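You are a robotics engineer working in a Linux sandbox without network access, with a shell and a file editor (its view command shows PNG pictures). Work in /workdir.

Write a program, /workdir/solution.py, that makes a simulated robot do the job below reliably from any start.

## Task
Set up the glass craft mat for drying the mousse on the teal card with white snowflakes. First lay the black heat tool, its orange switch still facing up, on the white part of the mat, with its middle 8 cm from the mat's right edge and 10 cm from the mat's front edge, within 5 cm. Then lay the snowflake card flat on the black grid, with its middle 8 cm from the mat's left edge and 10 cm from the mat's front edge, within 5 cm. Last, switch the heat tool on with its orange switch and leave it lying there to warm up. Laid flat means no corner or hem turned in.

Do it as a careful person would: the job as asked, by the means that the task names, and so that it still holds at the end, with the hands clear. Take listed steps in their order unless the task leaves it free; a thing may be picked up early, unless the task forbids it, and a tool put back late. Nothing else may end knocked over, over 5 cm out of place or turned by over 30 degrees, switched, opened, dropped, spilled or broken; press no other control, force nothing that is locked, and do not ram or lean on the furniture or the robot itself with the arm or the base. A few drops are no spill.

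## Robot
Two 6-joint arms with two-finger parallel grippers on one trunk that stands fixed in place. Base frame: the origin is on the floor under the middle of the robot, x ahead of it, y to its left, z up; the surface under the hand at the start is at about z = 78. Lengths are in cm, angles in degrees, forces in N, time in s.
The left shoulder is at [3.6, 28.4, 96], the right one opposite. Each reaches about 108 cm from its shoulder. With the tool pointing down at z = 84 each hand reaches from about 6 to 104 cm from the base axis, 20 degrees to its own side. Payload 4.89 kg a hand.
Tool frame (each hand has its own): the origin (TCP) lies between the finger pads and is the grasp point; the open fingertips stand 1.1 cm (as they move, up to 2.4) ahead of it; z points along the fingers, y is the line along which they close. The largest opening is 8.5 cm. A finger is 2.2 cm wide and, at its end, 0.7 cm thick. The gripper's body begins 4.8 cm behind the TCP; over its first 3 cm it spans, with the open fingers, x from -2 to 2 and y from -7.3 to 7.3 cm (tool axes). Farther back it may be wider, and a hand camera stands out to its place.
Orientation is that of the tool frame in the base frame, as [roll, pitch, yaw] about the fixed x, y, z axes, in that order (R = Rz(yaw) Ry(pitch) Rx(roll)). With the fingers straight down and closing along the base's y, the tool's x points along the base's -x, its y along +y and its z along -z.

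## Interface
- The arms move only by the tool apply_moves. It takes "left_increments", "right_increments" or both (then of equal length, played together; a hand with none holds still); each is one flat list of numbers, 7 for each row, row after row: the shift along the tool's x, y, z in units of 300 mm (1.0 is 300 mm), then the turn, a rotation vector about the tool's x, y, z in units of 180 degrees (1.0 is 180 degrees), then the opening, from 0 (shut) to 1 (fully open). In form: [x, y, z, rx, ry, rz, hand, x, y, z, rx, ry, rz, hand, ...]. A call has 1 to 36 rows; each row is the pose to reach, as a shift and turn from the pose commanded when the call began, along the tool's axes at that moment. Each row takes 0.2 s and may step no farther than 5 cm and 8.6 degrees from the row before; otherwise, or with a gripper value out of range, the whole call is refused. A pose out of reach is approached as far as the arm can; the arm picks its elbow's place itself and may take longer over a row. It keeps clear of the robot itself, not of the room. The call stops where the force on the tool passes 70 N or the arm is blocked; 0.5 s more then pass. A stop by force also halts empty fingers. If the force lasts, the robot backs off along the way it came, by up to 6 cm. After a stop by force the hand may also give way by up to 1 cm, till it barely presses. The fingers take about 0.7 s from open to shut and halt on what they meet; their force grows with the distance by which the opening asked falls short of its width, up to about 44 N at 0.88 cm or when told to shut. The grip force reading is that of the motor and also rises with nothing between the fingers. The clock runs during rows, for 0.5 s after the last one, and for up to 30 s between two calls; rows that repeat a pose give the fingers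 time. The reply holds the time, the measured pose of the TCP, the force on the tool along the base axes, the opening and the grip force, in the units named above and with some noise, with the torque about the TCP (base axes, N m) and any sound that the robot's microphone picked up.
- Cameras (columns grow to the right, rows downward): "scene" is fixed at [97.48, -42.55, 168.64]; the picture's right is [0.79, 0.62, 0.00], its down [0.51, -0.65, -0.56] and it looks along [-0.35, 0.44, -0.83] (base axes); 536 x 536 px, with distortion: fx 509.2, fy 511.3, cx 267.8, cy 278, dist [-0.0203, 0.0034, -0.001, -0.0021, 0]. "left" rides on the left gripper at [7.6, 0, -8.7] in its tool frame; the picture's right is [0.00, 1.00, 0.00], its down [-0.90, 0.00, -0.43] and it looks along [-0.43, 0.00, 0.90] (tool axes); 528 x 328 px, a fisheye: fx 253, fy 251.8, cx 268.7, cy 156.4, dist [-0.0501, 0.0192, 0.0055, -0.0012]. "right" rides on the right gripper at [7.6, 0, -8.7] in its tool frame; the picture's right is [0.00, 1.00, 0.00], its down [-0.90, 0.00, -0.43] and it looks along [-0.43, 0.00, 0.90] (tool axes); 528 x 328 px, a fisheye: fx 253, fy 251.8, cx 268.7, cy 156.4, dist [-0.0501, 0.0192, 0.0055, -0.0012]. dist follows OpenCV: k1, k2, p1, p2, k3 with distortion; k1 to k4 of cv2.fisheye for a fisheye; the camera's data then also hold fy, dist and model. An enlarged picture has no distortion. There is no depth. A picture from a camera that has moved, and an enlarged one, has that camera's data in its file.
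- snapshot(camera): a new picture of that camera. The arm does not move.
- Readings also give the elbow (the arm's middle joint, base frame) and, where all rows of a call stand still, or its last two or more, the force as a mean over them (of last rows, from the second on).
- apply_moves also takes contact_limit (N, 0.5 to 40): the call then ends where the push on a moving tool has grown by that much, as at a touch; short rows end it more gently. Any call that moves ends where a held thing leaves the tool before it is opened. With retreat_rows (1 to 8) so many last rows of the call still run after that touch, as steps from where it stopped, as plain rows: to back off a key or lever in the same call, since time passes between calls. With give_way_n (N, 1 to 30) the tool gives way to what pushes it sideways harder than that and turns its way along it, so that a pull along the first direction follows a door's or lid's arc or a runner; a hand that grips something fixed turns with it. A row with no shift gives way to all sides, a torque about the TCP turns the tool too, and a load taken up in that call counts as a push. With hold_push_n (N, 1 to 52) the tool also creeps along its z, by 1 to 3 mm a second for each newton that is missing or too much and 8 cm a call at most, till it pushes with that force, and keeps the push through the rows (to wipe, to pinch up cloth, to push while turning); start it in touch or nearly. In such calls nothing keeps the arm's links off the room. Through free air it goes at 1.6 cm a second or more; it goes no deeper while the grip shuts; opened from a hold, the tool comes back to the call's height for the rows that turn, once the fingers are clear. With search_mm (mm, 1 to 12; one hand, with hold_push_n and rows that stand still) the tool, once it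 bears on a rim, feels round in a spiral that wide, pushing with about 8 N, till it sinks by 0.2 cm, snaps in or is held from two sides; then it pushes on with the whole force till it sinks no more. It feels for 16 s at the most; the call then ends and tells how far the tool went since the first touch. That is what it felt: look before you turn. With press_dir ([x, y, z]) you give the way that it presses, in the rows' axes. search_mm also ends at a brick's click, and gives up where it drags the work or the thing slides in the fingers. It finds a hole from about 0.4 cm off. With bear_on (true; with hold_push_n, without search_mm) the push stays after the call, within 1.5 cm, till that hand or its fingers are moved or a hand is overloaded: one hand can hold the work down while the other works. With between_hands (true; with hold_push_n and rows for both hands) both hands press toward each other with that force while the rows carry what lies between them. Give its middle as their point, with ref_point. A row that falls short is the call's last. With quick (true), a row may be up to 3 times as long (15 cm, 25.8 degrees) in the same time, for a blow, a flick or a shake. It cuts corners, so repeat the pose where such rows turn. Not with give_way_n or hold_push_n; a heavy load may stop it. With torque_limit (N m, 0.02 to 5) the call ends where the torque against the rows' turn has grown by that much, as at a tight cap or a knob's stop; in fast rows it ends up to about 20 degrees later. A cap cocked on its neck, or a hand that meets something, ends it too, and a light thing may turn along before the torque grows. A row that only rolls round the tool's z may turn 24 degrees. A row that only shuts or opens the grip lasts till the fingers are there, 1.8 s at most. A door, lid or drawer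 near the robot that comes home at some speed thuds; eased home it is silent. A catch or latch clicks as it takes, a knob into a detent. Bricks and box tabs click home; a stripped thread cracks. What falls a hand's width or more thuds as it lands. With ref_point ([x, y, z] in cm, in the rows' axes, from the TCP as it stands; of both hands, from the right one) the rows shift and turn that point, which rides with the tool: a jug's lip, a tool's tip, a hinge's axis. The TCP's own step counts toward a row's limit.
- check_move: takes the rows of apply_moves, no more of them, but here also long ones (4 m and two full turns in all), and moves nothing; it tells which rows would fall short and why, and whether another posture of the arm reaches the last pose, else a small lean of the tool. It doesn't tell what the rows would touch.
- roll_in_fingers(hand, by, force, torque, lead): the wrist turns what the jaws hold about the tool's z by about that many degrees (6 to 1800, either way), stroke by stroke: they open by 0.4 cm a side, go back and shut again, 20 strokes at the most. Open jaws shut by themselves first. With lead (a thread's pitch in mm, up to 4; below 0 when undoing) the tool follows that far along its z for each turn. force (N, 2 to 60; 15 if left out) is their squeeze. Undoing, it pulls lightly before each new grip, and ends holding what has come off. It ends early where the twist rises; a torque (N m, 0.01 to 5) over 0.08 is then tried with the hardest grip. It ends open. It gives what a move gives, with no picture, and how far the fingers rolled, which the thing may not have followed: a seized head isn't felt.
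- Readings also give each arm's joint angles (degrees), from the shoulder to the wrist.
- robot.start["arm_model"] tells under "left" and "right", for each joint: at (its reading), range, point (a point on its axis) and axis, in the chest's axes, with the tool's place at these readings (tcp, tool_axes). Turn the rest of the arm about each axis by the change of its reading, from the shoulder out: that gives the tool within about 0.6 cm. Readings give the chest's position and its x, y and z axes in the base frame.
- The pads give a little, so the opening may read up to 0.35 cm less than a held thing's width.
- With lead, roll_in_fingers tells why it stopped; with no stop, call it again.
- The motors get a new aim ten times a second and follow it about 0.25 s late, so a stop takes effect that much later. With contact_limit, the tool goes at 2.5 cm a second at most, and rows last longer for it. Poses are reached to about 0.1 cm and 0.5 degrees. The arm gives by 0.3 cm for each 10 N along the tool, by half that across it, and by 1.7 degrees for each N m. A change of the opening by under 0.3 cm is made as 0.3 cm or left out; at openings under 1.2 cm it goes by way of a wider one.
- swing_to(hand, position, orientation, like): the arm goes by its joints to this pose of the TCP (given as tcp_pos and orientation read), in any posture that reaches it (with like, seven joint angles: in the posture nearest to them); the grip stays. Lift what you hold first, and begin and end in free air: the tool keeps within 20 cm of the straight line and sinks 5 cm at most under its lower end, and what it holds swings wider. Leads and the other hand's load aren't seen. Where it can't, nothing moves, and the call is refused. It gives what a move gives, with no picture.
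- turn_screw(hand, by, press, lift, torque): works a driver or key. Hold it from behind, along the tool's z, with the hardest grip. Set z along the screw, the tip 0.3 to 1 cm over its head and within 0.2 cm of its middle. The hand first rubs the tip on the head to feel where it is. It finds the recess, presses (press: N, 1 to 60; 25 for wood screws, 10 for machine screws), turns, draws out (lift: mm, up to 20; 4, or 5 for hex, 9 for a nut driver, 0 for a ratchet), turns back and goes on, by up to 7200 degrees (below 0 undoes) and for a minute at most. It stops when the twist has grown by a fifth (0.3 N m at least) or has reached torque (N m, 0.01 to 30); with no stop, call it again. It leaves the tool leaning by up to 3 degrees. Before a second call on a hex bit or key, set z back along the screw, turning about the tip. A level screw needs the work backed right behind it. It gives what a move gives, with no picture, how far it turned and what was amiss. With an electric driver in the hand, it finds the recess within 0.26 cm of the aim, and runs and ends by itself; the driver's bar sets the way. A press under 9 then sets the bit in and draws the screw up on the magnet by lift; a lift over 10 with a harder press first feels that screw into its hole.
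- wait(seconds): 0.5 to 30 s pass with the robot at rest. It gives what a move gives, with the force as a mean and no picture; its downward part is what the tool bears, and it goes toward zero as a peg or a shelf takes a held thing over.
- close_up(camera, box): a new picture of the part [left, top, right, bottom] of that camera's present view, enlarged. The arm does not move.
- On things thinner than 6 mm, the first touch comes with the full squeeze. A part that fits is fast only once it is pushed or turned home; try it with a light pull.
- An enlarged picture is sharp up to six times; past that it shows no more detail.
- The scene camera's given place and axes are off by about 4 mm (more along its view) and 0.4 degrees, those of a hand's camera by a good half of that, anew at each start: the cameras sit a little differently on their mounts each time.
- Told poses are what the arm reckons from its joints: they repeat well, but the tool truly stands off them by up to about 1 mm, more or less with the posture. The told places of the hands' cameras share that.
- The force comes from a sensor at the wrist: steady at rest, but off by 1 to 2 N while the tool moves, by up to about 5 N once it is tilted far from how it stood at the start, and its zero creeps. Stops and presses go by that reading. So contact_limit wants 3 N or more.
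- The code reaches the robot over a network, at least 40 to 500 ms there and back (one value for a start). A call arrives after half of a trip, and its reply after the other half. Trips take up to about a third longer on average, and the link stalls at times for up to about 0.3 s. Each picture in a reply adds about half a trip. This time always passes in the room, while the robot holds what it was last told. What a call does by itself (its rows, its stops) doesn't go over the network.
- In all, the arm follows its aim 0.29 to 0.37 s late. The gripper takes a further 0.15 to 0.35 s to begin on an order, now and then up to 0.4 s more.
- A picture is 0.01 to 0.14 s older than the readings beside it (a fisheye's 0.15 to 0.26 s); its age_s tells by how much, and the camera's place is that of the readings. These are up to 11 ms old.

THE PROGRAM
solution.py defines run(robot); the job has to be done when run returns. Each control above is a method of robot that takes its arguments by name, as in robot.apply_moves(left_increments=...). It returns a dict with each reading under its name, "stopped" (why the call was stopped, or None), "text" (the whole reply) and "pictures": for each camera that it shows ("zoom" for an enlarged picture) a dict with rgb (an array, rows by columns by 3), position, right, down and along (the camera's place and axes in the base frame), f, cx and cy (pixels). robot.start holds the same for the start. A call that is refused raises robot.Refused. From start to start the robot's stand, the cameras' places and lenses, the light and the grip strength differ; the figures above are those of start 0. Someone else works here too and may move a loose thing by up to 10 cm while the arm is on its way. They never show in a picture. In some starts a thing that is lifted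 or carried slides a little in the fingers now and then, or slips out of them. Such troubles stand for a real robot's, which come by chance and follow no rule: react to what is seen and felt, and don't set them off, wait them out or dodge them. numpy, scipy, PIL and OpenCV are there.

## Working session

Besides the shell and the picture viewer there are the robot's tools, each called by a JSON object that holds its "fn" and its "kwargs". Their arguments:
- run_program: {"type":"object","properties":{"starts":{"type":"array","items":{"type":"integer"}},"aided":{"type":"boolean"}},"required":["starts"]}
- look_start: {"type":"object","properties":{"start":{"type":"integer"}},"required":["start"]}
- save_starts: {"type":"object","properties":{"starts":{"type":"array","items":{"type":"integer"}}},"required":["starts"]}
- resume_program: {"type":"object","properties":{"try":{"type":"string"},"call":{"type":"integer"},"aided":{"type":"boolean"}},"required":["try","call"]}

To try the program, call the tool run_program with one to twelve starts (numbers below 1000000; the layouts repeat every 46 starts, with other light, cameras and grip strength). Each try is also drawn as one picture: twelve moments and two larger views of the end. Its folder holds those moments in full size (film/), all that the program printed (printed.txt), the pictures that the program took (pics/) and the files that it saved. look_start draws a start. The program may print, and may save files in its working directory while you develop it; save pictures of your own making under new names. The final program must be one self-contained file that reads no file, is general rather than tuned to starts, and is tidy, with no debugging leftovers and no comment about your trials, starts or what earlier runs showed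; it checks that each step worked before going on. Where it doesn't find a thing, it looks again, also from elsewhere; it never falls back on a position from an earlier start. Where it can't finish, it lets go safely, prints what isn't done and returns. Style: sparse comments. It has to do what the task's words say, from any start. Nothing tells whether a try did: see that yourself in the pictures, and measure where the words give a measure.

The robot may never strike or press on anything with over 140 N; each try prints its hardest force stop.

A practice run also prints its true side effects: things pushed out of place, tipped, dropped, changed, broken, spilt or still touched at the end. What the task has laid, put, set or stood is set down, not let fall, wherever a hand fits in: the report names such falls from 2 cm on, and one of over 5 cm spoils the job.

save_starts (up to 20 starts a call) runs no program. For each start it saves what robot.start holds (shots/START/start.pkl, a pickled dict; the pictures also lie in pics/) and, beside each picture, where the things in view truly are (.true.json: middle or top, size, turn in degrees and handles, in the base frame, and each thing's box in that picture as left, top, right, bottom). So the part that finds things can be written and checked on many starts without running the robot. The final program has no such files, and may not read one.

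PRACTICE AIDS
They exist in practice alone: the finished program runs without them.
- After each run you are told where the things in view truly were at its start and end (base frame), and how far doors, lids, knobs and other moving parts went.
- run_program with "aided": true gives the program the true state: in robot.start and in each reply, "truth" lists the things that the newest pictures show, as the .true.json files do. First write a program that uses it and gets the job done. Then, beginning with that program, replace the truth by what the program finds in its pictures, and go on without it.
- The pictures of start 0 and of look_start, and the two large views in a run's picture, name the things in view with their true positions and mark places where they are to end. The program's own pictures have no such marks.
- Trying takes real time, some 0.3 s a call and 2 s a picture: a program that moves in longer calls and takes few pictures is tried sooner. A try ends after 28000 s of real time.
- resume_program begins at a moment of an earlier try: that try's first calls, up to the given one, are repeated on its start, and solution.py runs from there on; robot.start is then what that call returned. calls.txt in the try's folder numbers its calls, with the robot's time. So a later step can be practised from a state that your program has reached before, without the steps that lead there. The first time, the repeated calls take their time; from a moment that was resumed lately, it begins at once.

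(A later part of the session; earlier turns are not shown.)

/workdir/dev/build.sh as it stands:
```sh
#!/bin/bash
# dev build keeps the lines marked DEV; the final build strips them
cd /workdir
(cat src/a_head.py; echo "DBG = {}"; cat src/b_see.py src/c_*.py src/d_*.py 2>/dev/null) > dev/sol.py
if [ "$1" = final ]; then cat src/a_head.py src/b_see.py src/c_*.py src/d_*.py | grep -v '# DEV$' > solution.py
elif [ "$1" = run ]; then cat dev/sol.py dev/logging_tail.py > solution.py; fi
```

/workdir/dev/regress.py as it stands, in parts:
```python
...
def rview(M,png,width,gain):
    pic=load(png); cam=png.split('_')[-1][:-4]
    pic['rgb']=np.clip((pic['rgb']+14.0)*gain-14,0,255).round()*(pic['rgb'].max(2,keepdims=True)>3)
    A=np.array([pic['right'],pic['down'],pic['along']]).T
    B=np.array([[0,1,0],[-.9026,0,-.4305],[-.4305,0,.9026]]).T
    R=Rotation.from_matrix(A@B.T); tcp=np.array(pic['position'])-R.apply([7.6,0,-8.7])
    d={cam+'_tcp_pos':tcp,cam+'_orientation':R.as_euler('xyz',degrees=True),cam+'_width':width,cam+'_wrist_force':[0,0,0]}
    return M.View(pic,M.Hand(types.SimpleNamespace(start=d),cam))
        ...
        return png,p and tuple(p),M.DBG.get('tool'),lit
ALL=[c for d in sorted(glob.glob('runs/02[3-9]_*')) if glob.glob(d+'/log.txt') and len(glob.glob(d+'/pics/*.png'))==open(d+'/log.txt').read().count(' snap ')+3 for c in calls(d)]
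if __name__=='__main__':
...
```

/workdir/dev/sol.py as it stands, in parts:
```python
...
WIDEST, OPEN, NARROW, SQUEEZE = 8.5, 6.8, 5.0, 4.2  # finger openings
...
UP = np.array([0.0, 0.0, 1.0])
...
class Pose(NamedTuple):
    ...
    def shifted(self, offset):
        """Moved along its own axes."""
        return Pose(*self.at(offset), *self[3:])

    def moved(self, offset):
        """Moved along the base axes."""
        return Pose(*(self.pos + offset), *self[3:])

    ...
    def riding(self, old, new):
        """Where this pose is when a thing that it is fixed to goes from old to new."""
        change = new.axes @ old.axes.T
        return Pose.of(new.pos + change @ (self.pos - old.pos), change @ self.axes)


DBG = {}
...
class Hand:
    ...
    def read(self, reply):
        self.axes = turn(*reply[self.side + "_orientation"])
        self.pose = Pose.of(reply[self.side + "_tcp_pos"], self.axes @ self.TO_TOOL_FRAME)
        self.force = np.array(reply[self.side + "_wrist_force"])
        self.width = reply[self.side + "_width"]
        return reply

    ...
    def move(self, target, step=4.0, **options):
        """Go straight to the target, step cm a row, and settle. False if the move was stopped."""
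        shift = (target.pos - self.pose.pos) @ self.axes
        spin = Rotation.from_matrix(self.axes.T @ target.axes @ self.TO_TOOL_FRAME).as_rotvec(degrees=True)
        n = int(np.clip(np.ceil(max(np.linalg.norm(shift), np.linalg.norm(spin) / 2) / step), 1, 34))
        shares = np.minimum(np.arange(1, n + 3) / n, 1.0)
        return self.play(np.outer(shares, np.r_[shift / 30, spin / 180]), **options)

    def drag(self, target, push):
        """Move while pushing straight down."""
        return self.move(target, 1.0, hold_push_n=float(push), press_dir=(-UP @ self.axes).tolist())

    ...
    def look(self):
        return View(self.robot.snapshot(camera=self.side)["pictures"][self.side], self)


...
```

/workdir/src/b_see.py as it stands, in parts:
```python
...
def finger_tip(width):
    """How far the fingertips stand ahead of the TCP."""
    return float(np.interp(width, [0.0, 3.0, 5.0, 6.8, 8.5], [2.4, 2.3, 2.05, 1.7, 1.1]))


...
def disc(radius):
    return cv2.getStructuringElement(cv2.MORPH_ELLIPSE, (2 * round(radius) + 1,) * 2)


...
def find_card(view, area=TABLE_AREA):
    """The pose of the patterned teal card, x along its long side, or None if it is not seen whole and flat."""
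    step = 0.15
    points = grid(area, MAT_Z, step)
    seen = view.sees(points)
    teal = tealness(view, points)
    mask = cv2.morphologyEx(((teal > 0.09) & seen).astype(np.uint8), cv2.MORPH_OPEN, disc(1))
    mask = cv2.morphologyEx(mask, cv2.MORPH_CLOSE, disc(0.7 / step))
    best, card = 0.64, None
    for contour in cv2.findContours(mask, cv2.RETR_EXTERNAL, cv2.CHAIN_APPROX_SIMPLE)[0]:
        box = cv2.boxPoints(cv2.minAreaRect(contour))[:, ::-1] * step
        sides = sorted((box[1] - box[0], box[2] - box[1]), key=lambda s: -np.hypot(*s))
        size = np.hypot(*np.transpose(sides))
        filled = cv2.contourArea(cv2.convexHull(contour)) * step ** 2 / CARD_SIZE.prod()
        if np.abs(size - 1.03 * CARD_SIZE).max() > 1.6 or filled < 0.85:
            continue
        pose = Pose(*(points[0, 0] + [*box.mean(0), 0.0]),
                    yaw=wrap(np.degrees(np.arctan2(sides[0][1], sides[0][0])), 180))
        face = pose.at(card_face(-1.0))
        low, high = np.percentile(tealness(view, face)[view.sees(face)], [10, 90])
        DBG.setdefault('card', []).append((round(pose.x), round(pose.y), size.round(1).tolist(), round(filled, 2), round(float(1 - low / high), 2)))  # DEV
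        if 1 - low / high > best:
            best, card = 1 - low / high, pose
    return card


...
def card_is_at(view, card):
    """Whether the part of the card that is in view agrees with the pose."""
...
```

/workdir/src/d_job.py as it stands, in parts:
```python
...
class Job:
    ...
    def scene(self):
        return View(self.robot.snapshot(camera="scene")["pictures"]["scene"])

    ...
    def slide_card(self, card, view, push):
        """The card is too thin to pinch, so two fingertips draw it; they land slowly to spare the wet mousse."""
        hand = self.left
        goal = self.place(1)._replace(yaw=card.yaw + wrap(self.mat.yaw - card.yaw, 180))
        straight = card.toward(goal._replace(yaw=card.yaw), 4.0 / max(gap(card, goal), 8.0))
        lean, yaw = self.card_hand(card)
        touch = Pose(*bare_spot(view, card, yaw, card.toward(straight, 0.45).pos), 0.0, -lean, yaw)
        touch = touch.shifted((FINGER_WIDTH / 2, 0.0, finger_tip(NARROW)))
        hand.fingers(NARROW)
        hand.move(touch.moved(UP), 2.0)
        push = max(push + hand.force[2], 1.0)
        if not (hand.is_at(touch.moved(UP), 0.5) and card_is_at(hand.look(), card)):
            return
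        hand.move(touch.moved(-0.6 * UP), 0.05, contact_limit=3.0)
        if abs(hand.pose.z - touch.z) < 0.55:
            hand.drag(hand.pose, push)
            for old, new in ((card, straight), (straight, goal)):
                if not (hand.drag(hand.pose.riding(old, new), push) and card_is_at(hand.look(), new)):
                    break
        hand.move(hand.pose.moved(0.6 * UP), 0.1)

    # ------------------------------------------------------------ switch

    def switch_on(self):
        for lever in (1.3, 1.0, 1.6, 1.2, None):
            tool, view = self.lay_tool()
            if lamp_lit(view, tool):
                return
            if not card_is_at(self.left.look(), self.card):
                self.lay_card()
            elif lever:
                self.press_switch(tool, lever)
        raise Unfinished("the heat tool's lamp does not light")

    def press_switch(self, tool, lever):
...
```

{"fn": "resume_program", "kwargs": {"try": "028_start13", "call": 92, "aided": true}}

```text
start 13: the program ran to its end; ended at 194 s after 31 calls; force stops 0; side effects: none; picture: runs/033_start13/film.png
truly, at the start (base frame, cm): heat tool middle [70.6, -9.1, 81.3], turned 48.0 degrees; white mixing field top [72.3, -26.7, 78.7], turned -87.0 degrees; teal snowflake card middle [77.0, 3.6, 78.7], its own corners [[68.3, 4.9, 78.7], [78.1, -5.2, 78.8], [85.8, 2.4, 78.7], [76.0, 12.4, 78.7]], 100% lying open; black grid top [70.1, 20.2, 78.7], turned -87.0 degrees; heat tool switch middle [68.3, -11.7, 84.1], turned to -0.0 degrees (shut 0.0, open 14.0); craft spatula middle [47.3, -12.4, 78.6], turned 3.0 degrees; wire stand middle [74.8, -11.2, 81.3], turned to 0.0 degrees (shut 0.0, open 65.0); plain teal card middle [63.7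, 36.9, 78.0], its own corners [[57.5, 43.3, 78.0], [59.2, 29.4, 78.0], [69.9, 30.6, 78.0], [68.3, 44.5, 78.0]], 100% lying open; right tape strip middle [75.0, -14.3, 78.9], turned -87.0 degrees
truly, at the end (base frame, cm): heat tool middle [72.7, -24.8, 81.3], turned -8.0 degrees; white mixing field top [72.3, -26.7, 78.7], turned -87.0 degrees; teal snowflake card middle [69.2, 17.4, 78.7], its own corners [[62.5, 11.7, 78.7], [76.4, 12.4, 78.7], [75.9, 23.2, 78.7], [61.9, 22.4, 78.7]], 100% lying open; black grid top [70.1, 20.2, 78.7], turned -87.0 degrees; heat tool switch middle [69.2, -24.4, 84.1], turned to 0.0 degrees (shut 0.0, open 14.0); plain teal card middle [63.7, 36.9, 78.0], its own corners [[57.5, 43.3, 78.0], [59.2, 29.4, 78.0], [69.9, 30.6, 78.0], [68.3, 44.5, 78.0]], 100% lying open; white card middle [77.2, 38.1, 78.0], its own corners [[72.1, 45.3, 78.0], [71.5, 31.3, 78.0], [82.3, 30.9, 78.0], [82.9, 44.9, 78.0]], 100% lying open; left tape strip middle [70.4, -0.9, 78.9], turned -87.0 degrees; brown gift tag middle [89.3, 36.7, 78.1], turned -79.0 degrees; glass craft mat middle [79.5, -1.7, 78.3], turned -87.0 degrees; wire stand middle [73.2, -29.5, 81.1], turned to 0.0 degrees (shut 0.0, open 65.0); snowflake stencil middle [74.1, -6.8, 78.7], turned -81.0 degrees; far tape strip middle [82.6, -4.2, 78.9], turned -87.0 degrees; right tape strip middle [75.0, -14.3, 78.9], turned -87.0 degrees; ink blender middle [101.7, 28.8, 81.4], turned -87.0 degrees; heat tool cord middle [69.0, -40.9, 78.8]
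truly, parts that move: heat tool switch turns from 0 (shut) to 14 (open) degrees: -0 at the start, -0 to -0 on the way, 0 at the end; wire stand turns from 0 (shut) to 65 (open) degrees: 0 at the start, 0 to 0 on the way, 0 at the end
 [68.89 20.79 81.03] [ 0.8 -0.7  3.8] 5.04 [70.1, 19.4, 78.7] yaw 0.0 [78.7 78.7 78.7 78.8]
jerk [68.91 20.76 82.88] [ 0.  -0.6 -0.4] 5.04 [69.4, 18.9, 80.3] yaw -9.6 [82.1 79.4 78.7 81. ]
False (2444, np.float64(0.9954991816693944), np.float64(0.22587719298245615))
over [69.84 21.39 81.66] [ 0.  -0.6 -0.2] 5.04 [69.2, 17.3, 78.7] yaw 7.0 [78.7 78.7 78.7 78.7]
down [69.87 21.37 81.05] [ 0.3 -0.3 -0.3] 5.04 [69.2, 17.3, 78.7] yaw 7.0 [78.7 78.7 78.7 78.7]
heel 20 [69.82 21.36 83.06] [-0.3  0.1 -0.8] 5.04 [69.2, 17.3, 78.7] yaw 7.0 [78.7 78.7 78.7 78.7]
False (2124, np.float64(0.8545197740112994), np.float64(0.4601113172541744))
over [68.27 20.38 81.6 ] [ 0.4 -0.6  0.5] 5.04 [69.2, 17.3, 78.7] yaw 7.0 [78.7 78.7 78.7 78.7]
down [68.29 20.34 81.12] [ 0.8 -0.1  3.5] 5.04 [69.2, 17.4, 78.7] yaw 2.9 [78.7 78.7 78.7 78.7]
heel -35 [68.28 20.39 83.1 ] [ 0.5 -0.5  0. ] 5.04 [69.2, 17.4, 78.7] yaw 2.9 [78.7 78.7 78.7 78.7]
False (2781, np.float64(0.8813376483279396), np.float64(0.2969543147208122))
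over [70.12 21.59 81.57] [ 0.  -0.1 -0.7] 5.04 [69.2, 17.4, 78.7] yaw 2.9 [78.7 78.7 78.7 78.7]
down [70.13 21.59 81.09] [-0.4 -0.5  0.1] 5.04 [69.2, 17.4, 78.7] yaw 2.9 [78.7 78.7 78.7 78.7]
heel 30 [70.13 21.61 83.08] [ 0.4 -0.3 -1.1] 5.04 [69.2, 17.4, 78.7] yaw 2.9 [78.7 78.7 78.7 78.7]
False (2004, np.float64(0.8662674650698603), np.float64(0.4965986394557823))
 [70.16 21.58 90.67] [-0.4 -0.5 -0.9] 5.04 [69.2, 17.4, 78.7] yaw 2.9 [78.7 78.7 78.7 78.7]
```

```bash
cd /workdir && python - <<'E'
p='src/d_job.py'; s=open(p).read()
old=s[s.index("        hand.move(touch.moved(-0.6 * UP), 0.05"):s.index("    # ------------------------------------------------------------ switch")]
new='''        hand.move(touch.moved(-0.6 * UP), 0.05, contact_limit=3.0)
        if abs(hand.pose.z - touch.z) < 0.55:
            hand.drag(hand.pose, push)
            for old, card in ((card, straight), (straight, goal)):
                if not (hand.drag(hand.pose.riding(old, card), push) and card_is_at(hand.look(), card)):
                    break
        self.leave_card(card)

    def leave_card(self, card):
        """Lift the fingertips; a card that clings to one is levered off against the mat."""
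        hand = self.left
        low = hand.pose.moved(0.6 * UP)
        hand.move(low, 0.1)
        hand.move(low.moved(1.8 * UP))
        if not card_is_at(hand.look(), card):
            tips = low.shifted((0.0, 0.0, -finger_tip(NARROW)))
            for pitch in (0.0, 40.0, 0.0):
                tilted = tips._replace(pitch=tips.pitch + pitch).moved(0.4 * UP)
                hand.move(low.riding(tips, tilted), 2.0, contact_limit=8.0)

'''
s=s.replace(old,new); open(p,'w').write(s)
p='src/b_see.py'; s=open(p).read()
s=s.replace('''    mask = cv2.morphologyEx(mask, cv2.MORPH_CLOSE, disc(0.7 / step))
''','''    mask = ndimage.binary_fill_holes(cv2.morphologyEx(mask, cv2.MORPH_CLOSE, disc(0.7 / step)))
    mask = cv2.morphologyEx(mask.astype(np.uint8), cv2.MORPH_OPEN, disc(1.8 / step))  # parts touching cards
''')
open(p,'w').write(s)
E
dev/build.sh; sed -i "s/02\[3-9\]_/02[3-6]_/; s/for gain in ((1,1,1),.*/for gain in ((1,1,1),(0.93,1,1.05)):/" dev/regress.py; python dev/regress.py find_card sol; python - <<'E'
import sys; sys.path.insert(0,'dev')
from runview import *
for f in sorted(glob.glob('runs/028_start13/pics/*left.png'))[-8:]+sorted(glob.glob('runs/028_start13/pics/*scene.png'))[-1:]+sorted(glob.glob('runs/029_start13/pics/*.png'))[-4:]:
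    DBG.clear(); p=find_card(rview(f)); print(f[5:],p and np.round(p,1),DBG.get('card'))
E
```

```text
(1, 1, 1) sol 86 miss 0 [] min [13.89999962 10.80000019  0.97        0.76      ] max [15.19999981 11.60000038  1.09        0.91      ] others 0.33
(0.93, 1, 1.05) sol 86 miss 0 [] min [13.89999962 10.80000019  0.97        0.76      ] max [15.19999981 11.60000038  1.09        0.91      ] others 0.33
028_start13/pics/114_left.png None None
028_start13/pics/120_left.png None None
028_start13/pics/122_left.png None None
028_start13/pics/124_left.png None None
028_start13/pics/126_left.png [ 70.4  23.   78.7   0.    0.  -45. ] [(70, 23, [14.300000190734863, 11.5], np.float64(1.0), 0.81)]
028_start13/pics/129_left.png None None
028_start13/pics/131_left.png None None
028_start13/pics/133_left.png None None
028_start13/pics/135_scene.png None None
029_start13/pics/124_scene.png [ 69.6  20.   78.7   0.    0.  -22.1] [(70, 20, [14.399999618530273, 11.399999618530273], np.float64(1.04), 0.83)]
029_start13/pics/125_left.png [ 69.1  20.4  78.7   0.    0.  -21.6] [(69, 20, [14.600000381469727, 11.300000190734863], np.float64(1.05), 0.91)]
029_start13/pics/127_scene.png [ 69.5  20.   78.7   0.    0.  -22. ] [(70, 20, [14.5, 11.399999618530273], np.float64(1.05), 0.84)]
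029_start13/pics/128_left.png [ 69.1  20.4  78.7   0.    0.  -21.8] [(69, 20, [14.600000381469727, 11.300000190734863], np.float64(1.05), 0.91)]
```

```bash
cd /workdir && cat src/a_head.py src/b_see.py && cat dev/build.sh
```

```text
"""Lay the heat tool and the snowflake card in their places on the craft mat, then switch the tool on.

Lengths are in cm, angles in degrees, forces in N, all in the robot's base frame.
"""
import itertools
from typing import NamedTuple

import cv2
import numpy as np
from scipy import ndimage, optimize, signal
from scipy.spatial.transform import Rotation

TABLE_AREA = (35.0, 120.0, -70.0, 60.0)  # x from, x to, y from, y to
MAT_Z = 78.7
MAT_DEPTH, MAT_WIDTH, WHITE_WIDTH = 36.0, 60.0, 20.0
FROM_FRONT, FROM_SIDE = 10.0, 8.0
CARD_SIZE = np.array([14.0, 10.8])
JAR_RADIUS = 3.5

# The heat tool's own frame: origin at its middle, x toward the nozzle, z through the switch.
TOOL_RADIUS = 2.6
AXIS_Z = MAT_Z + TOOL_RADIUS
RING_X, RING_WIDTH = -5.6, 0.45
SWITCH = np.array([-3.5, 0.0, 3.15])
SWITCH_SIZE = np.array([2.7, 1.4])
LAMP = np.array([-6.45, 0.0, 2.65])
GRIP = np.array([-3.0, 0.0, -0.1])  # as near to the middle as the wire stand allows
OUTLINE = np.array([(x, 0.0, 2.6) for x in np.linspace(-7.8, 7.2, 7)]  # circles: x, y, radius
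                   + [(11.2, 0.0, 1.2), (2.0, -4.6, 2.0), (-3.0, -4.0, 1.2), (-3.0, 4.0, 1.2)])

WIDEST, OPEN, NARROW, SQUEEZE = 8.5, 6.8, 5.0, 4.2  # finger openings
FINGER_WIDTH, FINGER_THICKNESS = 2.2, 0.7
LEFT_ARM_BASE = (6.0, 42.0)
CLEAR_Z = MAT_Z + 12.0
LIFT = 2.8
SRGB_OFFSET = 14.0
UP = np.array([0.0, 0.0, 1.0])


class Unfinished(Exception):
    """A step could not be done."""


def turn(roll=0.0, pitch=0.0, yaw=0.0):
    return Rotation.from_euler("xyz", [roll, pitch, yaw], degrees=True).as_matrix()


def wrap(angle, period=360.0):
    return (angle + period / 2) % period - period / 2


def gap(a, b):
    return float(np.hypot(a[0] - b[0], a[1] - b[1]))


class Pose(NamedTuple):
    x: float
    y: float
    z: float
    roll: float = 0.0
    pitch: float = 0.0
    yaw: float = 0.0

    @classmethod
    def of(cls, pos, axes):
        return cls(*pos, *Rotation.from_matrix(axes).as_euler("xyz", degrees=True))

    @property
    def pos(self):
        return np.array(self[:3])

    @property
    def axes(self):
        return turn(*self[3:])

    def at(self, points):
        return self.pos + np.asarray(points, float) @ self.axes.T

    def shifted(self, offset):
        """Moved along its own axes."""
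        return Pose(*self.at(offset), *self[3:])

    def moved(self, offset):
        """Moved along the base axes."""
        return Pose(*(self.pos + offset), *self[3:])

    def toward(self, other, share):
        change = np.subtract(other, self)
        return Pose(*(self + share * np.r_[change[:3], wrap(change[3:])]))

    def riding(self, old, new):
        """Where this pose is when a thing that it is fixed to goes from old to new."""
        change = new.axes @ old.axes.T
        return Pose.of(new.pos + change @ (self.pos - old.pos), change @ self.axes)


# ---------------------------------------------------------------- seeing

class View:
    """One picture with its camera model."""

    def __init__(self, picture, hand=None):
        self.pic = picture
        self.rgb = without_cast(np.asarray(self.pic["rgb"], np.float32))
        self.level = max(float(np.percentile(self.rgb.mean(2), 85)), 30.0)
        self.pos = np.array(self.pic["position"], float)
        self.axes = np.array([self.pic[k] for k in ("right", "down", "along")], float)
        self.hand = hand and (hand.pose.pos, hand.axes, hand.width)

    def project(self, points):
        pic = self.pic
        c = (points - self.pos) @ self.axes.T
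        x, y = (c[..., i] / np.maximum(c[..., 2], 1e-2) for i in (0, 1))
        r2 = x * x + y * y
        if pic.get("model") == "fisheye":
            r = np.sqrt(r2) + 1e-9
            t = np.arctan(r)
            gain = t * np.polyval([*pic["dist"][::-1], 1.0], t * t) / r
            x, y = x * gain, y * gain
        else:
            k1, k2, p1, p2, k3 = pic.get("dist", np.zeros(5))
            r2 = np.minimum(r2, 4.0)
            gain = 1 + r2 * (k1 + r2 * (k2 + r2 * k3))
            x, y = (x * gain + 2 * p1 * x * y + p2 * (r2 + 2 * x * x),
                    y * gain + p1 * (r2 + 2 * y * y) + 2 * p2 * x * y)
        return pic["f"] * x + pic["cx"], pic.get("fy", pic["f"]) * y + pic["cy"]

    def sees(self, points):
        """Which points lie in the picture and not behind the camera's own gripper."""
        u, v = self.project(points)
        rays = points - self.pos
        seen = (u > 1) & (v > 1) & (u < self.rgb.shape[1] - 2) & (v < self.rgb.shape[0] - 2)
        seen &= rays @ self.axes[2] > 0.53 * np.linalg.norm(rays, axis=-1)
        if self.hand:
            tcp, axes, width = self.hand
            eye, rays = (self.pos - tcp) @ axes, rays @ axes
            for x in (1.3, 0.0, -1.3):
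                t = (x - eye[0]) / np.minimum(rays[..., 0], -1e-3)
                side = np.abs(eye[1] + t * rays[..., 1]) - width / 2
                back = finger_tip(width) + 0.3 - (eye[2] + t * rays[..., 2])
                finger = (back > 0) & (side > -0.2 - 0.2 * back) & (side < 1.2 + 0.6 * back)
                seen &= ~((t < 1) & (finger | (back > 6.5)))
        return seen

    def sample(self, image, points):
        u, v = self.project(points)
        if image.ndim == 2:
            return ndimage.map_coordinates(image, [v, u], order=1, mode="nearest")
        return cv2.remap(image, u.astype(np.float32), v.astype(np.float32), cv2.INTER_LINEAR)

    def pixels_per_cm(self, point):
        return self.pic["f"] / np.linalg.norm(point - self.pos)


def without_cast(rgb):
    """Balance the colours so that the dark things (mat, tool, gripper) come out grey."""
    soft = cv2.blur(rgb, (7, 7))
    light = soft.mean(2)
    dark = soft[(light > 10) & (light < 0.3 * np.percentile(light, 85))] + SRGB_OFFSET
    cast = np.median(dark / dark.mean(1, keepdims=True), axis=0) if len(dark) else 1.0
    return (rgb + SRGB_OFFSET) / cast - SRGB_OFFSET


def finger_tip(width):
    """How far the fingertips stand ahead of the TCP."""
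    return float(np.interp(width, [0.0, 3.0, 5.0, 6.8, 8.5], [2.4, 2.3, 2.05, 1.7, 1.1]))


def grid(area, z, step):
    x, y = np.meshgrid(np.arange(area[0], area[1], step), np.arange(area[2], area[3], step), indexing="ij")
    return np.stack([x, y, np.full(x.shape, z)], -1)


def around(point, reach):
    return point[0] - reach, point[0] + reach, point[1] - reach, point[1] + reach


def disc(radius):
    return cv2.getStructuringElement(cv2.MORPH_ELLIPSE, (2 * round(radius) + 1,) * 2)


def peaks(score, spacing, least):
    """Indices of local maxima, best first."""
    found = np.argwhere((score == ndimage.maximum_filter(score, spacing)) & (score > least))
    return sorted(map(tuple, found), key=lambda i: -score[i])


def find_mat(views):
    """Match a black and white rectangle on wood; x points away from the robot, y to the left."""
    step = 0.5
    points = grid(TABLE_AREA, MAT_Z, step)
    cues, count = 0.0, 0.0
    for view in views:
        seen = view.sees(points)
        if not seen.any():
            continue
        rgb = view.sample(view.rgb, points)
        warmth = np.log((rgb[..., 0] + 10) / (rgb[..., 2] + 10))
        wood = (warmth - np.percentile(warmth[seen], 70) + 0.14) / 0.08
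        light = (rgb.mean(2) / view.level - 0.48) / 0.2
        cues = cues + np.clip(np.dstack([wood, light]), -1, 1) * seen[..., None]
        count = count + seen[..., None]
    if not np.any(count):
        return None
    cues = (cues / np.maximum(count, 1)).astype(np.float32)
    offsets = grid(around((0.0, 0.0), 38.0), 0.0, step)
    best, mat = 0.0, None
    for yaw in np.arange(-30.0, 30.1, 1.0):
        x, y, _ = np.moveaxis(offsets @ turn(yaw=yaw), -1, 0)
        outside = np.maximum(np.abs(x) - MAT_DEPTH / 2, np.abs(y) - MAT_WIDTH / 2)
        past_white = y + MAT_WIDTH / 2 - WHITE_WIDTH
        rim = np.clip(outside / step, -1, 1) * (np.abs(outside) < 2)
        divide = -np.clip(past_white / step, -1, 1) * (np.abs(past_white) < 2) * (outside < -2)
        kernel = np.dstack([rim, rim * (past_white > 0) + divide]).astype(np.float32)
        score = sum(cv2.filter2D(cues[..., i], -1, kernel[..., i], borderType=cv2.BORDER_CONSTANT)
                    for i in (0, 1)) / np.abs(kernel).sum()
        if score.max() > best:
            best = score.max()
            mat = Pose(*points[np.unravel_index(score.argmax(), score.shape)], yaw=yaw)
    DBG['mat'] = best  # DEV
    return mat if best > 0.45 else None


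class ToolMatch:
    """Compares a pose of the heat tool with a picture by its orange ring and switch on the black body."""

    def __init__(self, view, near, margin):
        self.view, self.margin = view, margin
        blur = max(0.6, 0.8 * margin * view.pixels_per_cm(near))
        self.orange = cv2.GaussianBlur(orangeness(view), (0, 0), blur)
        self.light = view.rgb.min(2) / view.level
        half, marks = SWITCH_SIZE / 2, []
        for is_orange, (a, b) in ((1, half - margin), (0, half + margin)):
            marks += [(x * half[0], s * b, is_orange) for s in (-1, 1) for x in np.linspace(-0.8, 0.8, 9)]
            marks += [(s * a, y * half[1], is_orange) for s in (-1, 1) for y in np.linspace(-0.6, 0.6, 4)]
        marks = np.array(marks)
        self.switch = SWITCH + marks * (1, 1, 0)
        inner, outer = max(RING_WIDTH / 2 - margin, 0.0), RING_WIDTH / 2 + margin
        ring = [(RING_X + s * dx, TOOL_RADIUS, angle, is_orange) for angle in np.linspace(-0.85, 0.85, 11)
                for s in (-1, 1) for is_orange, dx in ((1, inner), (0, outer))]
        ring += [(RING_X, TOOL_RADIUS + dr, s, is_orange) for s in (-1, 1) * 3
                 for is_orange, dr in ((1, -margin), (0, margin))]
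        self.ring = np.array(ring)
        self.expected = np.r_[marks[:, 2], self.ring[:, 3]] - 0.5
        self.body = np.array([(x, TOOL_RADIUS, angle) for x in (-8.5, -7.5, -1, 1, 3, 5, 7)
                              for angle in (-0.5, 0.0, 0.5)])

    def facing(self, pose, spots):
        """Points round the body; angle 0 faces the camera and +-1 lies on the outline."""
        eye = (self.view.pos - pose.pos) @ pose.axes
        span = np.arccos(min(TOOL_RADIUS / np.hypot(eye[1], eye[2]), 1.0))
        angle = np.arctan2(eye[1], eye[2]) + span * spots[:, 2]
        return np.c_[spots[:, 0], spots[:, 1] * np.sin(angle), spots[:, 1] * np.cos(angle)]

    def score(self, pose):
        values = self.view.sample(self.orange, pose.at(np.r_[self.switch, self.facing(pose, self.ring)]))
        n = len(self.switch)
        switch, ring = (np.mean(4 * self.expected[part] * values[part]) for part in (slice(n), slice(n, None)))
        body = self.view.sample(self.light, pose.at(self.facing(pose, self.body)))
        return (switch + ring) / 2 - 0.3 * np.mean(np.clip(body - 0.5, 0, 0.4)), min(switch, ring)

    def refine(self, pose, moves):
        """The best pose near the given one; each row of moves is a typical change of one free parameter."""
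        def changed(amounts):
            return Pose(*(np.array(pose) + amounts @ moves))

        n = len(moves)
        found = optimize.minimize(lambda a: 5e-4 * a @ a - self.score(changed(a))[0], np.zeros(n),
                                  method="Nelder-Mead", options={"xatol": 0.02, "fatol": 1e-4,
                                                                 "initial_simplex": np.eye(n + 1, n) - 0.2})
        return changed(found.x)


def orangeness(view):
    return np.clip((view.rgb[..., 0] - view.rgb[..., 1]) / view.level, 0.0, 0.45)


def find_tool(view, area=TABLE_AREA):
    """The pose of the heat tool as it lies, or None."""
    step = 0.25
    points = grid(area, AXIS_Z + SWITCH[2], step)
    orange = view.sample(orangeness(view), points) * view.sees(points)
    spot = ndimage.gaussian_filter(orange, 0.5 / step) - ndimage.gaussian_filter(orange, 1.5 / step)
    moves = np.diag([0.2, 0.2, 0.0, 4.0, 0.0, 4.0])[[0, 1, 3, 5]]
    fits = []
    for index in peaks(spot, 7, 0.02)[:6]:
        coarse = ToolMatch(view, points[index], 0.3)
        ray = points[index] - view.pos
        guesses = []
        for roll, yaw in itertools.product(range(-75, 76, 25), range(-180, 180, 15)):
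            offset = turn(roll, 0, yaw) @ SWITCH
            switch = view.pos + ray * (AXIS_Z + offset[2] - view.pos[2]) / ray[2]
            guesses.append(Pose(*(switch - offset), roll, 0.0, yaw))
        pose = coarse.refine(max(guesses, key=lambda g: coarse.score(g)[0] - 1e-4 * abs(g.roll)), moves)
        fits.append((coarse.score(pose)[0], pose))
    if not fits:
        return None
    pose = max(fits)[1]
    pose = ToolMatch(view, pose.at(SWITCH), 0.15).refine(pose, moves / 2)
    score, weaker = ToolMatch(view, pose.at(SWITCH), 0.3).score(pose)
    DBG['tool'] = (score, weaker, sorted(round(f[0], 3) for f in fits)[::-1][:3])  # DEV
    return pose._replace(yaw=wrap(pose.yaw)) if score > 0.06 and weaker > 0.025 else None


def ring_offset(view, tool):
    """How far along the tool its ring appears from where the pose puts it, or None."""
    step = 0.02
    points = grid((-2.5, 2.5, -0.6, 0.6), TOOL_RADIUS, step) + (RING_X, 0.0, 0.0)
    profile = view.sample(orangeness(view), tool.at(points)).mean(1)
    n = round(RING_WIDTH / step)
    band = ndimage.uniform_filter1d(profile, n)
    stripe = ndimage.gaussian_filter1d(band - np.maximum(np.roll(band, n + 2), np.roll(band, -n - 2)), 3)
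    return points[stripe.argmax(), 0, 0] - RING_X if stripe.max() > 0.07 else None


def lamp_lit(view, tool):
    step = 0.04
    green = view.sample(view.rgb[..., 1], tool.at(grid(around(LAMP, 0.6), LAMP[2], step)))
    glow = ndimage.minimum_filter(green, footprint=disc(0.1 / step)).max()
    DBG['lamp'] = (glow, np.percentile(green, 25))  # DEV
    return glow > max(175, np.percentile(green, 25) + 70)


def find_jars(view, mat):
    """The middles of the round things (jar, lid) that stand on or near the white part of the mat."""
    step = 0.2
    points = grid(around(mat.at([-2.0, (WHITE_WIDTH - MAT_WIDTH) / 2, 0.0]), 22.0), MAT_Z + 2.6, step)
    light = np.log(view.sample(view.rgb.mean(2), points) + 0.3 * view.level)
    slope = sum(unit * ndimage.gaussian_filter(light, 1.0, order=order) / step
                for unit, order in ((1, (1, 0)), (1j, (0, 1))))
    edges = slope ** 2 / (np.abs(slope) ** 2 + 0.08 ** 2) * view.sees(points)
    spokes = grid(around((0.0, 0.0), JAR_RADIUS + 0.5), 0.0, step) @ (1, 1j, 0)
    rim = (np.abs(np.abs(spokes) - JAR_RADIUS + 0.3) < 0.5) * np.exp(-2j * np.angle(spokes))
    score = signal.fftconvolve(edges, rim, "same").real / np.abs(rim).sum()
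    DBG['jars'] = [(points[i][:2].round(1).tolist(), round(float(score[i]), 2)) for i in peaks(score, 25, 0.1)[:5]]  # DEV
    return [points[i] for i in peaks(score, round(5 / step), 0.44)]


def tealness(view, points):
    red, green, blue = np.moveaxis(view.sample(view.rgb, points), -1, 0)
    return (green - red - 2 * np.maximum(blue - green - 5, 0)) / (green + 40)


def find_card(view, area=TABLE_AREA):
    """The pose of the patterned teal card, x along its long side, or None if it is not seen whole and flat."""
    step = 0.15
    points = grid(area, MAT_Z, step)
    seen = view.sees(points)
    teal = tealness(view, points)
    mask = cv2.morphologyEx(((teal > 0.09) & seen).astype(np.uint8), cv2.MORPH_OPEN, disc(1))
    mask = ndimage.binary_fill_holes(cv2.morphologyEx(mask, cv2.MORPH_CLOSE, disc(0.7 / step)))
    mask = cv2.morphologyEx(mask.astype(np.uint8), cv2.MORPH_OPEN, disc(1.8 / step))  # parts touching cards
    best, card = 0.64, None
    for contour in cv2.findContours(mask, cv2.RETR_EXTERNAL, cv2.CHAIN_APPROX_SIMPLE)[0]:
        box = cv2.boxPoints(cv2.minAreaRect(contour))[:, ::-1] * step
        sides = sorted((box[1] - box[0], box[2] - box[1]), key=lambda s: -np.hypot(*s))
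        size = np.hypot(*np.transpose(sides))
        filled = cv2.contourArea(cv2.convexHull(contour)) * step ** 2 / CARD_SIZE.prod()
        if np.abs(size - 1.03 * CARD_SIZE).max() > 1.6 or filled < 0.85:
            continue
        pose = Pose(*(points[0, 0] + [*box.mean(0), 0.0]),
                    yaw=wrap(np.degrees(np.arctan2(sides[0][1], sides[0][0])), 180))
        face = pose.at(card_face(-1.0))
        low, high = np.percentile(tealness(view, face)[view.sees(face)], [10, 90])
        DBG.setdefault('card', []).append((round(pose.x), round(pose.y), size.round(1).tolist(), round(filled, 2), round(float(1 - low / high), 2)))  # DEV
        if 1 - low / high > best:
            best, card = 1 - low / high, pose
    return card


def card_face(margin, step=0.1):
    x, y = CARD_SIZE / 2 + margin
    return grid((-x, x, -y, y), 0.0, step)


def bare_spot(view, card, yaw, near):
    """A point on the card, close to the given one, about which both fingertips meet little mousse."""
    step = 0.1
    face = card.at(card_face(-1.6, step))
    teal = tealness(view, face)
    bare = ndimage.gaussian_filter(teal / np.maximum(ndimage.maximum_filter(teal, round(2.5 / step)), 0.05), 3)
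    tip = (turn(yaw=yaw - card.yaw) @ (0.0, (NARROW + FINGER_THICKNESS) / 2, 0.0))[:2] / step
    merit = np.minimum(*(ndimage.shift(bare, side * tip, order=1, cval=-1.0) for side in (-1, 1)))
    merit -= 0.02 * ((face - near) ** 2).sum(-1)
    return face[np.unravel_index(merit.argmax(), merit.shape)]


def card_is_at(view, card):
    """Whether the part of the card that is in view agrees with the pose."""
    spots = card_face(3.0, 0.2)
    points = card.at(spots)
    seen = view.sees(points)
    teal = cv2.morphologyEx((tealness(view, points) > 0.09).astype(np.uint8), cv2.MORPH_CLOSE, disc(5)) > 0
    outside = (np.abs(spots[..., :2]) - CARD_SIZE / 2).max(-1)
    on, off = teal[seen & (outside < -0.7)], teal[seen & (outside > 0.7) & (outside < 2.0)]
    DBG['card_at'] = (on.size, on.mean() if on.size else 0, off.mean() if off.size else 0)  # DEV
    return on.size > 100 and on.mean() > 0.8 and off.sum() <= 0.15 * off.size


#!/bin/bash
# dev build keeps the lines marked DEV; the final build strips them
cd /workdir
(cat src/a_head.py; echo "DBG = {}"; cat src/b_see.py src/c_*.py src/d_*.py 2>/dev/null) > dev/sol.py
if [ "$1" = final ]; then cat src/a_head.py src/b_see.py src/c_*.py src/d_*.py | grep -v '# DEV$' > solution.py
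elif [ "$1" = run ]; then cat dev/sol.py dev/logging_tail.py > solution.py; fi
```

```bash
cd /workdir && cat src/c_hand.py src/d_job.py
```

```text
# ---------------------------------------------------------------- moving

class Hand:
    """One arm. Its pose has x away from the hand's camera and z toward the wrist: no turn is fingers down."""

    TO_TOOL_FRAME = np.diag([-1.0, 1.0, -1.0])

    def __init__(self, robot, side):
        self.robot, self.side = robot, side
        self.outward = 1.0 if side == "left" else -1.0
        self.read(robot.start)
        self.opening = min(self.width, WIDEST)

    def read(self, reply):
        self.axes = turn(*reply[self.side + "_orientation"])
        self.pose = Pose.of(reply[self.side + "_tcp_pos"], self.axes @ self.TO_TOOL_FRAME)
        self.force = np.array(reply[self.side + "_wrist_force"])
        self.width = reply[self.side + "_width"]
        return reply

    def play(self, rows, **options):
        flat = [float(value) for row in rows for value in (*row, self.opening / WIDEST)]
        return not self.read(self.robot.apply_moves(**{self.side + "_increments": flat}, **options))["stopped"]

    def move(self, target, step=4.0, **options):
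        """Go straight to the target, step cm a row, and settle. False if the move was stopped."""
        shift = (target.pos - self.pose.pos) @ self.axes
        spin = Rotation.from_matrix(self.axes.T @ target.axes @ self.TO_TOOL_FRAME).as_rotvec(degrees=True)
        n = int(np.clip(np.ceil(max(np.linalg.norm(shift), np.linalg.norm(spin) / 2) / step), 1, 34))
        shares = np.minimum(np.arange(1, n + 3) / n, 1.0)
        return self.play(np.outer(shares, np.r_[shift / 30, spin / 180]), **options)

    def drag(self, target, push):
        """Move while pushing straight down."""
        return self.move(target, 1.0, hold_push_n=float(push), press_dir=(-UP @ self.axes).tolist())

    def fingers(self, opening):
        if opening != self.opening:
            self.opening = opening
            self.play(np.zeros((3, 6)))

    def rise(self):
        if self.pose.z < CLEAR_Z - 0.5:
            self.move(self.pose._replace(z=CLEAR_Z), 2.0)

    def travel(self, target):
        self.rise()
        if not self.is_at(target, 0.3) and not self.move(target):
            raise Unfinished(f"the {self.side} arm is blocked")

    def is_at(self, target, within):
        turned = np.abs(wrap(np.subtract(target[3:], self.pose[3:]))).max()
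        return max(np.linalg.norm(target.pos - self.pose.pos), turned / 5) < within

    def look(self):
        return View(self.robot.snapshot(camera=self.side)["pictures"][self.side], self)


def overlooking(point, height, lean, yaw):
    """A hand pose whose camera has the point in plain view."""
    return Pose(*point, 0.0, -lean, yaw).shifted((2.5, 0.0, height))


# ---------------------------------------------------------------- the job

def clearance(tools, jars):
    """The least room between the jars and the heat tool in any of these poses."""
    spots = np.array([tool.at(OUTLINE * (1, 1, 0)) for tool in tools])
    return min((np.min(np.linalg.norm((spots - jar)[..., :2], axis=-1) - OUTLINE[:, 2]) - JAR_RADIUS
                for jar in jars), default=np.inf)


class Job:
    def __init__(self, robot):
        self.robot = robot
        self.left, self.right = Hand(robot, "left"), Hand(robot, "right")
        self.mat, self.card, self.jars = None, None, []

    def scene(self):
        return View(self.robot.snapshot(camera="scene")["pictures"]["scene"])

    def survey(self):
        hands = (self.left, self.right)
        views = [View(self.robot.start["pictures"][hand.side], hand) for hand in hands]
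        self.mat = find_mat(views)
        for x, y in ((70.0, 25.0), (60.0, 35.0), (75.0, 15.0)):
            if self.mat is not None:
                break
            for hand in hands:
                hand.travel(overlooking((x, hand.outward * y, MAT_Z), 34.0, 15.0, 0.0))
            self.mat = find_mat([hand.look() for hand in hands] + [self.scene()])
        if self.mat is None:
            raise Unfinished("the mat is not to be seen")
        for hand in hands:
            self.park(hand)
        views = [hand.look() for hand in hands]
        self.mat = find_mat(views) or self.mat
        self.jars = find_jars(views[1], self.mat)

    def place(self, side):
        """The place that the task names near the mat's left (1) or right (-1) edge."""
        return self.mat.shifted((FROM_FRONT - MAT_DEPTH / 2, side * (MAT_WIDTH / 2 - FROM_SIDE), 0.0))

    def park(self, hand):
        hand.travel(overlooking(self.place(hand.outward).at((-3.0, 0.0, 0.0)), 30.0, 10.0, self.mat.yaw))

    def lookouts(self, hand):
        yield hand.look()
        for x, y, yaw in ((-6, 8, 0), (-6, 22, 0), (-14, 0, -30), (0, 15, 30), (-20, 15, 0)):
            point = self.mat.at((x, hand.outward * y, 0.0))
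            hand.travel(overlooking(point, 22.0, 15.0, self.mat.yaw + hand.outward * yaw))
            yield hand.look()
        self.park(hand)
        yield self.scene()

    def close_in(self, hand, find, hover, name):
        """Find a thing and follow it until the hand hovers over it as last seen."""
        for view in self.lookouts(hand):
            for _ in range(5):
                pose = find(view, around(self.mat, 40.0))
                if pose is None:
                    break
                if hand.is_at(hover(pose), 1.0):
                    return pose, view
                hand.travel(hover(pose))
                view = hand.look()
        raise Unfinished(f"the {name} is not to be seen or is out of reach")

    # ------------------------------------------------------------ heat tool

    @staticmethod
    def over_tool(tool):
        return Pose(*tool.at(GRIP)[:2], CLEAR_Z, yaw=tool.yaw)

    def lay_tool(self):
        """Returns the tool's pose in its place and the view that shows it, with the right hand above it."""
        for tries_left in range(8, -1, -1):
            self.right.fingers(OPEN)
            tool, view = self.close_in(self.right, find_tool, self.over_tool, "heat tool")
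            if (gap(tool, self.place(-1)) < 3.0 and abs(tool.roll) < 12
                    and abs(wrap(tool.yaw - self.mat.yaw)) < 30):
                return tool, view
            if tries_left:
                self.shift_tool(tool if abs(tool.roll) > 5 else tool._replace(roll=0.0))
        raise Unfinished("the heat tool does not come to lie in its place")

    def tool_route(self, tool):
        """Poses at which the carried tool is checked, clear of the jars; the last one is over its goal."""
        jars = self.jars = [jar for jar in self.jars if clearance([tool], [jar]) > -2.0]  # not its own round end
        place = self.place(-1)._replace(z=tool.z + LIFT, roll=tool.roll - np.clip(tool.roll, -24, 24))
        goals = [place.moved(self.mat.axes @ (dx, dy, 0.0))._replace(yaw=place.yaw + slant)
                 for dx, dy, slant in itertools.product((0, -1, -2), (0, -1, 1, 2), range(-20, 21, 5))]
        goal = min(goals, key=lambda g: gap(g, place) + 0.03 * abs(g.yaw - place.yaw + 8)
                   - 2 * min(clearance([g], jars), 2.0))
        start = tool.moved(LIFT * UP)
        vias = [goal.moved(self.mat.axes @ (-back, 0.0, 0.0)) for back in np.arange(0.0, 7.1, 1.0)]
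        via = max(vias, key=lambda v: min(clearance([start.toward(v, t / 10) for t in range(1, 11)], jars), 1.0))
        return [a.toward(b, share) for a, b in ((start, via), (via, goal)) if a != b
                for share in np.linspace(0, 1, int(gap(a, b) / 2.6) + 2)[1:]]

    def shift_tool(self, tool):
        """Pick the tool up and carry it toward its place; put it down early if it slips."""
        hand = self.right
        tilt = np.clip(tool.roll, -12, 12)
        grip = tool._replace(roll=tilt).shifted(GRIP).moved(0.055 * abs(tilt) * UP)
        hand.move(grip.shifted((0.0, 0.0, 6.5)), 2.0)
        hand.move(grip, 0.5, contact_limit=6.0)
        offset = ring_offset(hand.look(), tool)
        if hand.is_at(grip, 0.4) and offset is not None and abs(offset) < 0.8:
            hand.fingers(SQUEEZE)
            try:
                if abs(hand.width - 2 * TOOL_RADIUS) < 0.5:
                    self.carry(tool)
            finally:
                hand.fingers(OPEN)
        hand.move(hand.pose.shifted((0.0, 0.0, 4.0)), 1.0)
        hand.rise()

    def carry(self, tool):
        def held():
            offset = ring_offset(hand.look(), tool.riding(grip, hand.pose))
            return None not in (offset, seated) and abs(offset - seated) < 0.4 and hand.width > width - 0.15

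        hand = self.right
        grip, width, seated = hand.pose, hand.width, ring_offset(hand.look(), tool)
        route, stops = self.tool_route(tool), 0
        hand.move(grip.moved(LIFT * UP), 1.0)
        while route and stops < 6 and held():
            if hand.move(grip.riding(tool, route[0]), 1.0, contact_limit=3.0):
                route.pop(0)
            else:
                stops += 1
        for _ in range(2):
            if hand.width > width - 0.5 and hand.pose.z > grip.z + 1.0:
                hand.move(hand.pose._replace(z=grip.z), 0.3, contact_limit=7.0)

    # ------------------------------------------------------------ card

    def card_hand(self, card):
        """Lean and yaw of the left hand: leaning adds reach and leaves only the fingertips' edges touching."""
        way = np.subtract(card[:2], LEFT_ARM_BASE)
        spin = wrap(self.mat.yaw - card.yaw, 180)
        return (np.interp(np.hypot(*way), (88, 100), (12, 30)),
                np.degrees(np.arctan2(way[1], way[0])) - np.clip(spin / 2, -25, 25))

    def lay_card(self):
        def hover(pose):
            return overlooking(pose.pos, 15.0, *self.card_hand(pose))

        hand = self.left
        self.park(self.right)
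        for push in (4.0, 5.0, 7.0, 9.0, 9.0, None):
            hand.fingers(OPEN)
            card, view = self.close_in(hand, find_card, hover, "snowflake card")
            if gap(card, self.place(1)) < 1.5 and abs(wrap(card.yaw - self.mat.yaw, 180)) < 12:
                self.card = card
                return self.park(hand)
            if push:
                self.slide_card(card, view, push)
                hand.travel(hover(self.place(1)))
        raise Unfinished("the snowflake card does not come to lie in its place")

    def slide_card(self, card, view, push):
        """The card is too thin to pinch, so two fingertips draw it; they land slowly to spare the wet mousse."""
        hand = self.left
        goal = self.place(1)._replace(yaw=card.yaw + wrap(self.mat.yaw - card.yaw, 180))
        straight = card.toward(goal._replace(yaw=card.yaw), 4.0 / max(gap(card, goal), 8.0))
        lean, yaw = self.card_hand(card)
        touch = Pose(*bare_spot(view, card, yaw, card.toward(straight, 0.45).pos), 0.0, -lean, yaw)
        touch = touch.shifted((FINGER_WIDTH / 2, 0.0, finger_tip(NARROW)))
        hand.fingers(NARROW)
        hand.move(touch.moved(UP), 2.0)
        push = max(push + hand.force[2], 1.0)
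        if not (hand.is_at(touch.moved(UP), 0.5) and card_is_at(hand.look(), card)):
            return
        hand.move(touch.moved(-0.6 * UP), 0.05, contact_limit=3.0)
        if abs(hand.pose.z - touch.z) < 0.55:
            hand.drag(hand.pose, push)
            for old, card in ((card, straight), (straight, goal)):
                if not (hand.drag(hand.pose.riding(old, card), push) and card_is_at(hand.look(), card)):
                    break
        self.leave_card(card)

    def leave_card(self, card):
        """Lift the fingertips; a card that clings to one is levered off against the mat."""
        hand = self.left
        low = hand.pose.moved(0.6 * UP)
        hand.move(low, 0.1)
        hand.move(low.moved(1.8 * UP))
        if not card_is_at(hand.look(), card):
            tips = low.shifted((0.0, 0.0, -finger_tip(NARROW)))
            for pitch in (0.0, 40.0, 0.0):
                tilted = tips._replace(pitch=tips.pitch + pitch).moved(0.4 * UP)
                hand.move(low.riding(tips, tilted), 2.0, contact_limit=8.0)

    # ------------------------------------------------------------ switch

    def switch_on(self):
        for lever in (1.3, 1.0, 1.6, 1.2, None):
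            tool, view = self.lay_tool()
            if lamp_lit(view, tool):
                return
            if not card_is_at(self.left.look(), self.card):
                self.lay_card()
            elif lever:
                self.press_switch(tool, lever)
        raise Unfinished("the heat tool's lamp does not light")

    def press_switch(self, tool, lever):
        """Press the rocker's front end with a slanted fingertip, a little harder each time, till the lamp lights."""
        hand, up = self.right, tool.axes @ UP
        touch = Pose.of(tool.at(SWITCH + (lever, 0.0, 0.0)), tool.axes @ turn(pitch=18.0))
        touch = touch.shifted((-FINGER_WIDTH / 2, 0.0, finger_tip(0.0)))
        hand.fingers(0.0)
        hand.move(touch.moved(1.2 * up), 2.0)
        rest = hand.force
        offset = ring_offset(hand.look(), tool)
        if offset is not None and abs(offset) < 0.8:
            hand.move(touch.moved(-1.0 * up), 0.15, contact_limit=3.0)
            for _ in range(16):
                if (not hand.move(hand.pose.moved(-0.15 * up)) or lamp_lit(hand.look(), tool)
                        or np.linalg.norm(hand.force - rest) > 45):
                    break
        hand.move(touch.moved(2.0 * up), 1.0)
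        hand.travel(self.over_tool(tool))

    def withdraw(self):
        for hand in (self.right, self.left):
            hand.rise()
            if self.mat is not None:
                self.park(hand)


def run(robot):
    job = Job(robot)
    steps = [("find the mat", job.survey), ("lay the heat tool on the white part", job.lay_tool),
             ("lay the snowflake card on the grid", job.lay_card), ("switch the heat tool on", job.switch_on)]
    try:
        while steps:
            steps[0][1]()
            steps.pop(0)
    except (Unfinished, robot.Refused) as problem:
        print(f"Not done: {'; '.join(name for name, _ in steps)} ({problem}).")
    try:
        job.withdraw()
    except (Unfinished, robot.Refused) as problem:
        print(f"Not done: take the hands clear ({problem}).")
```

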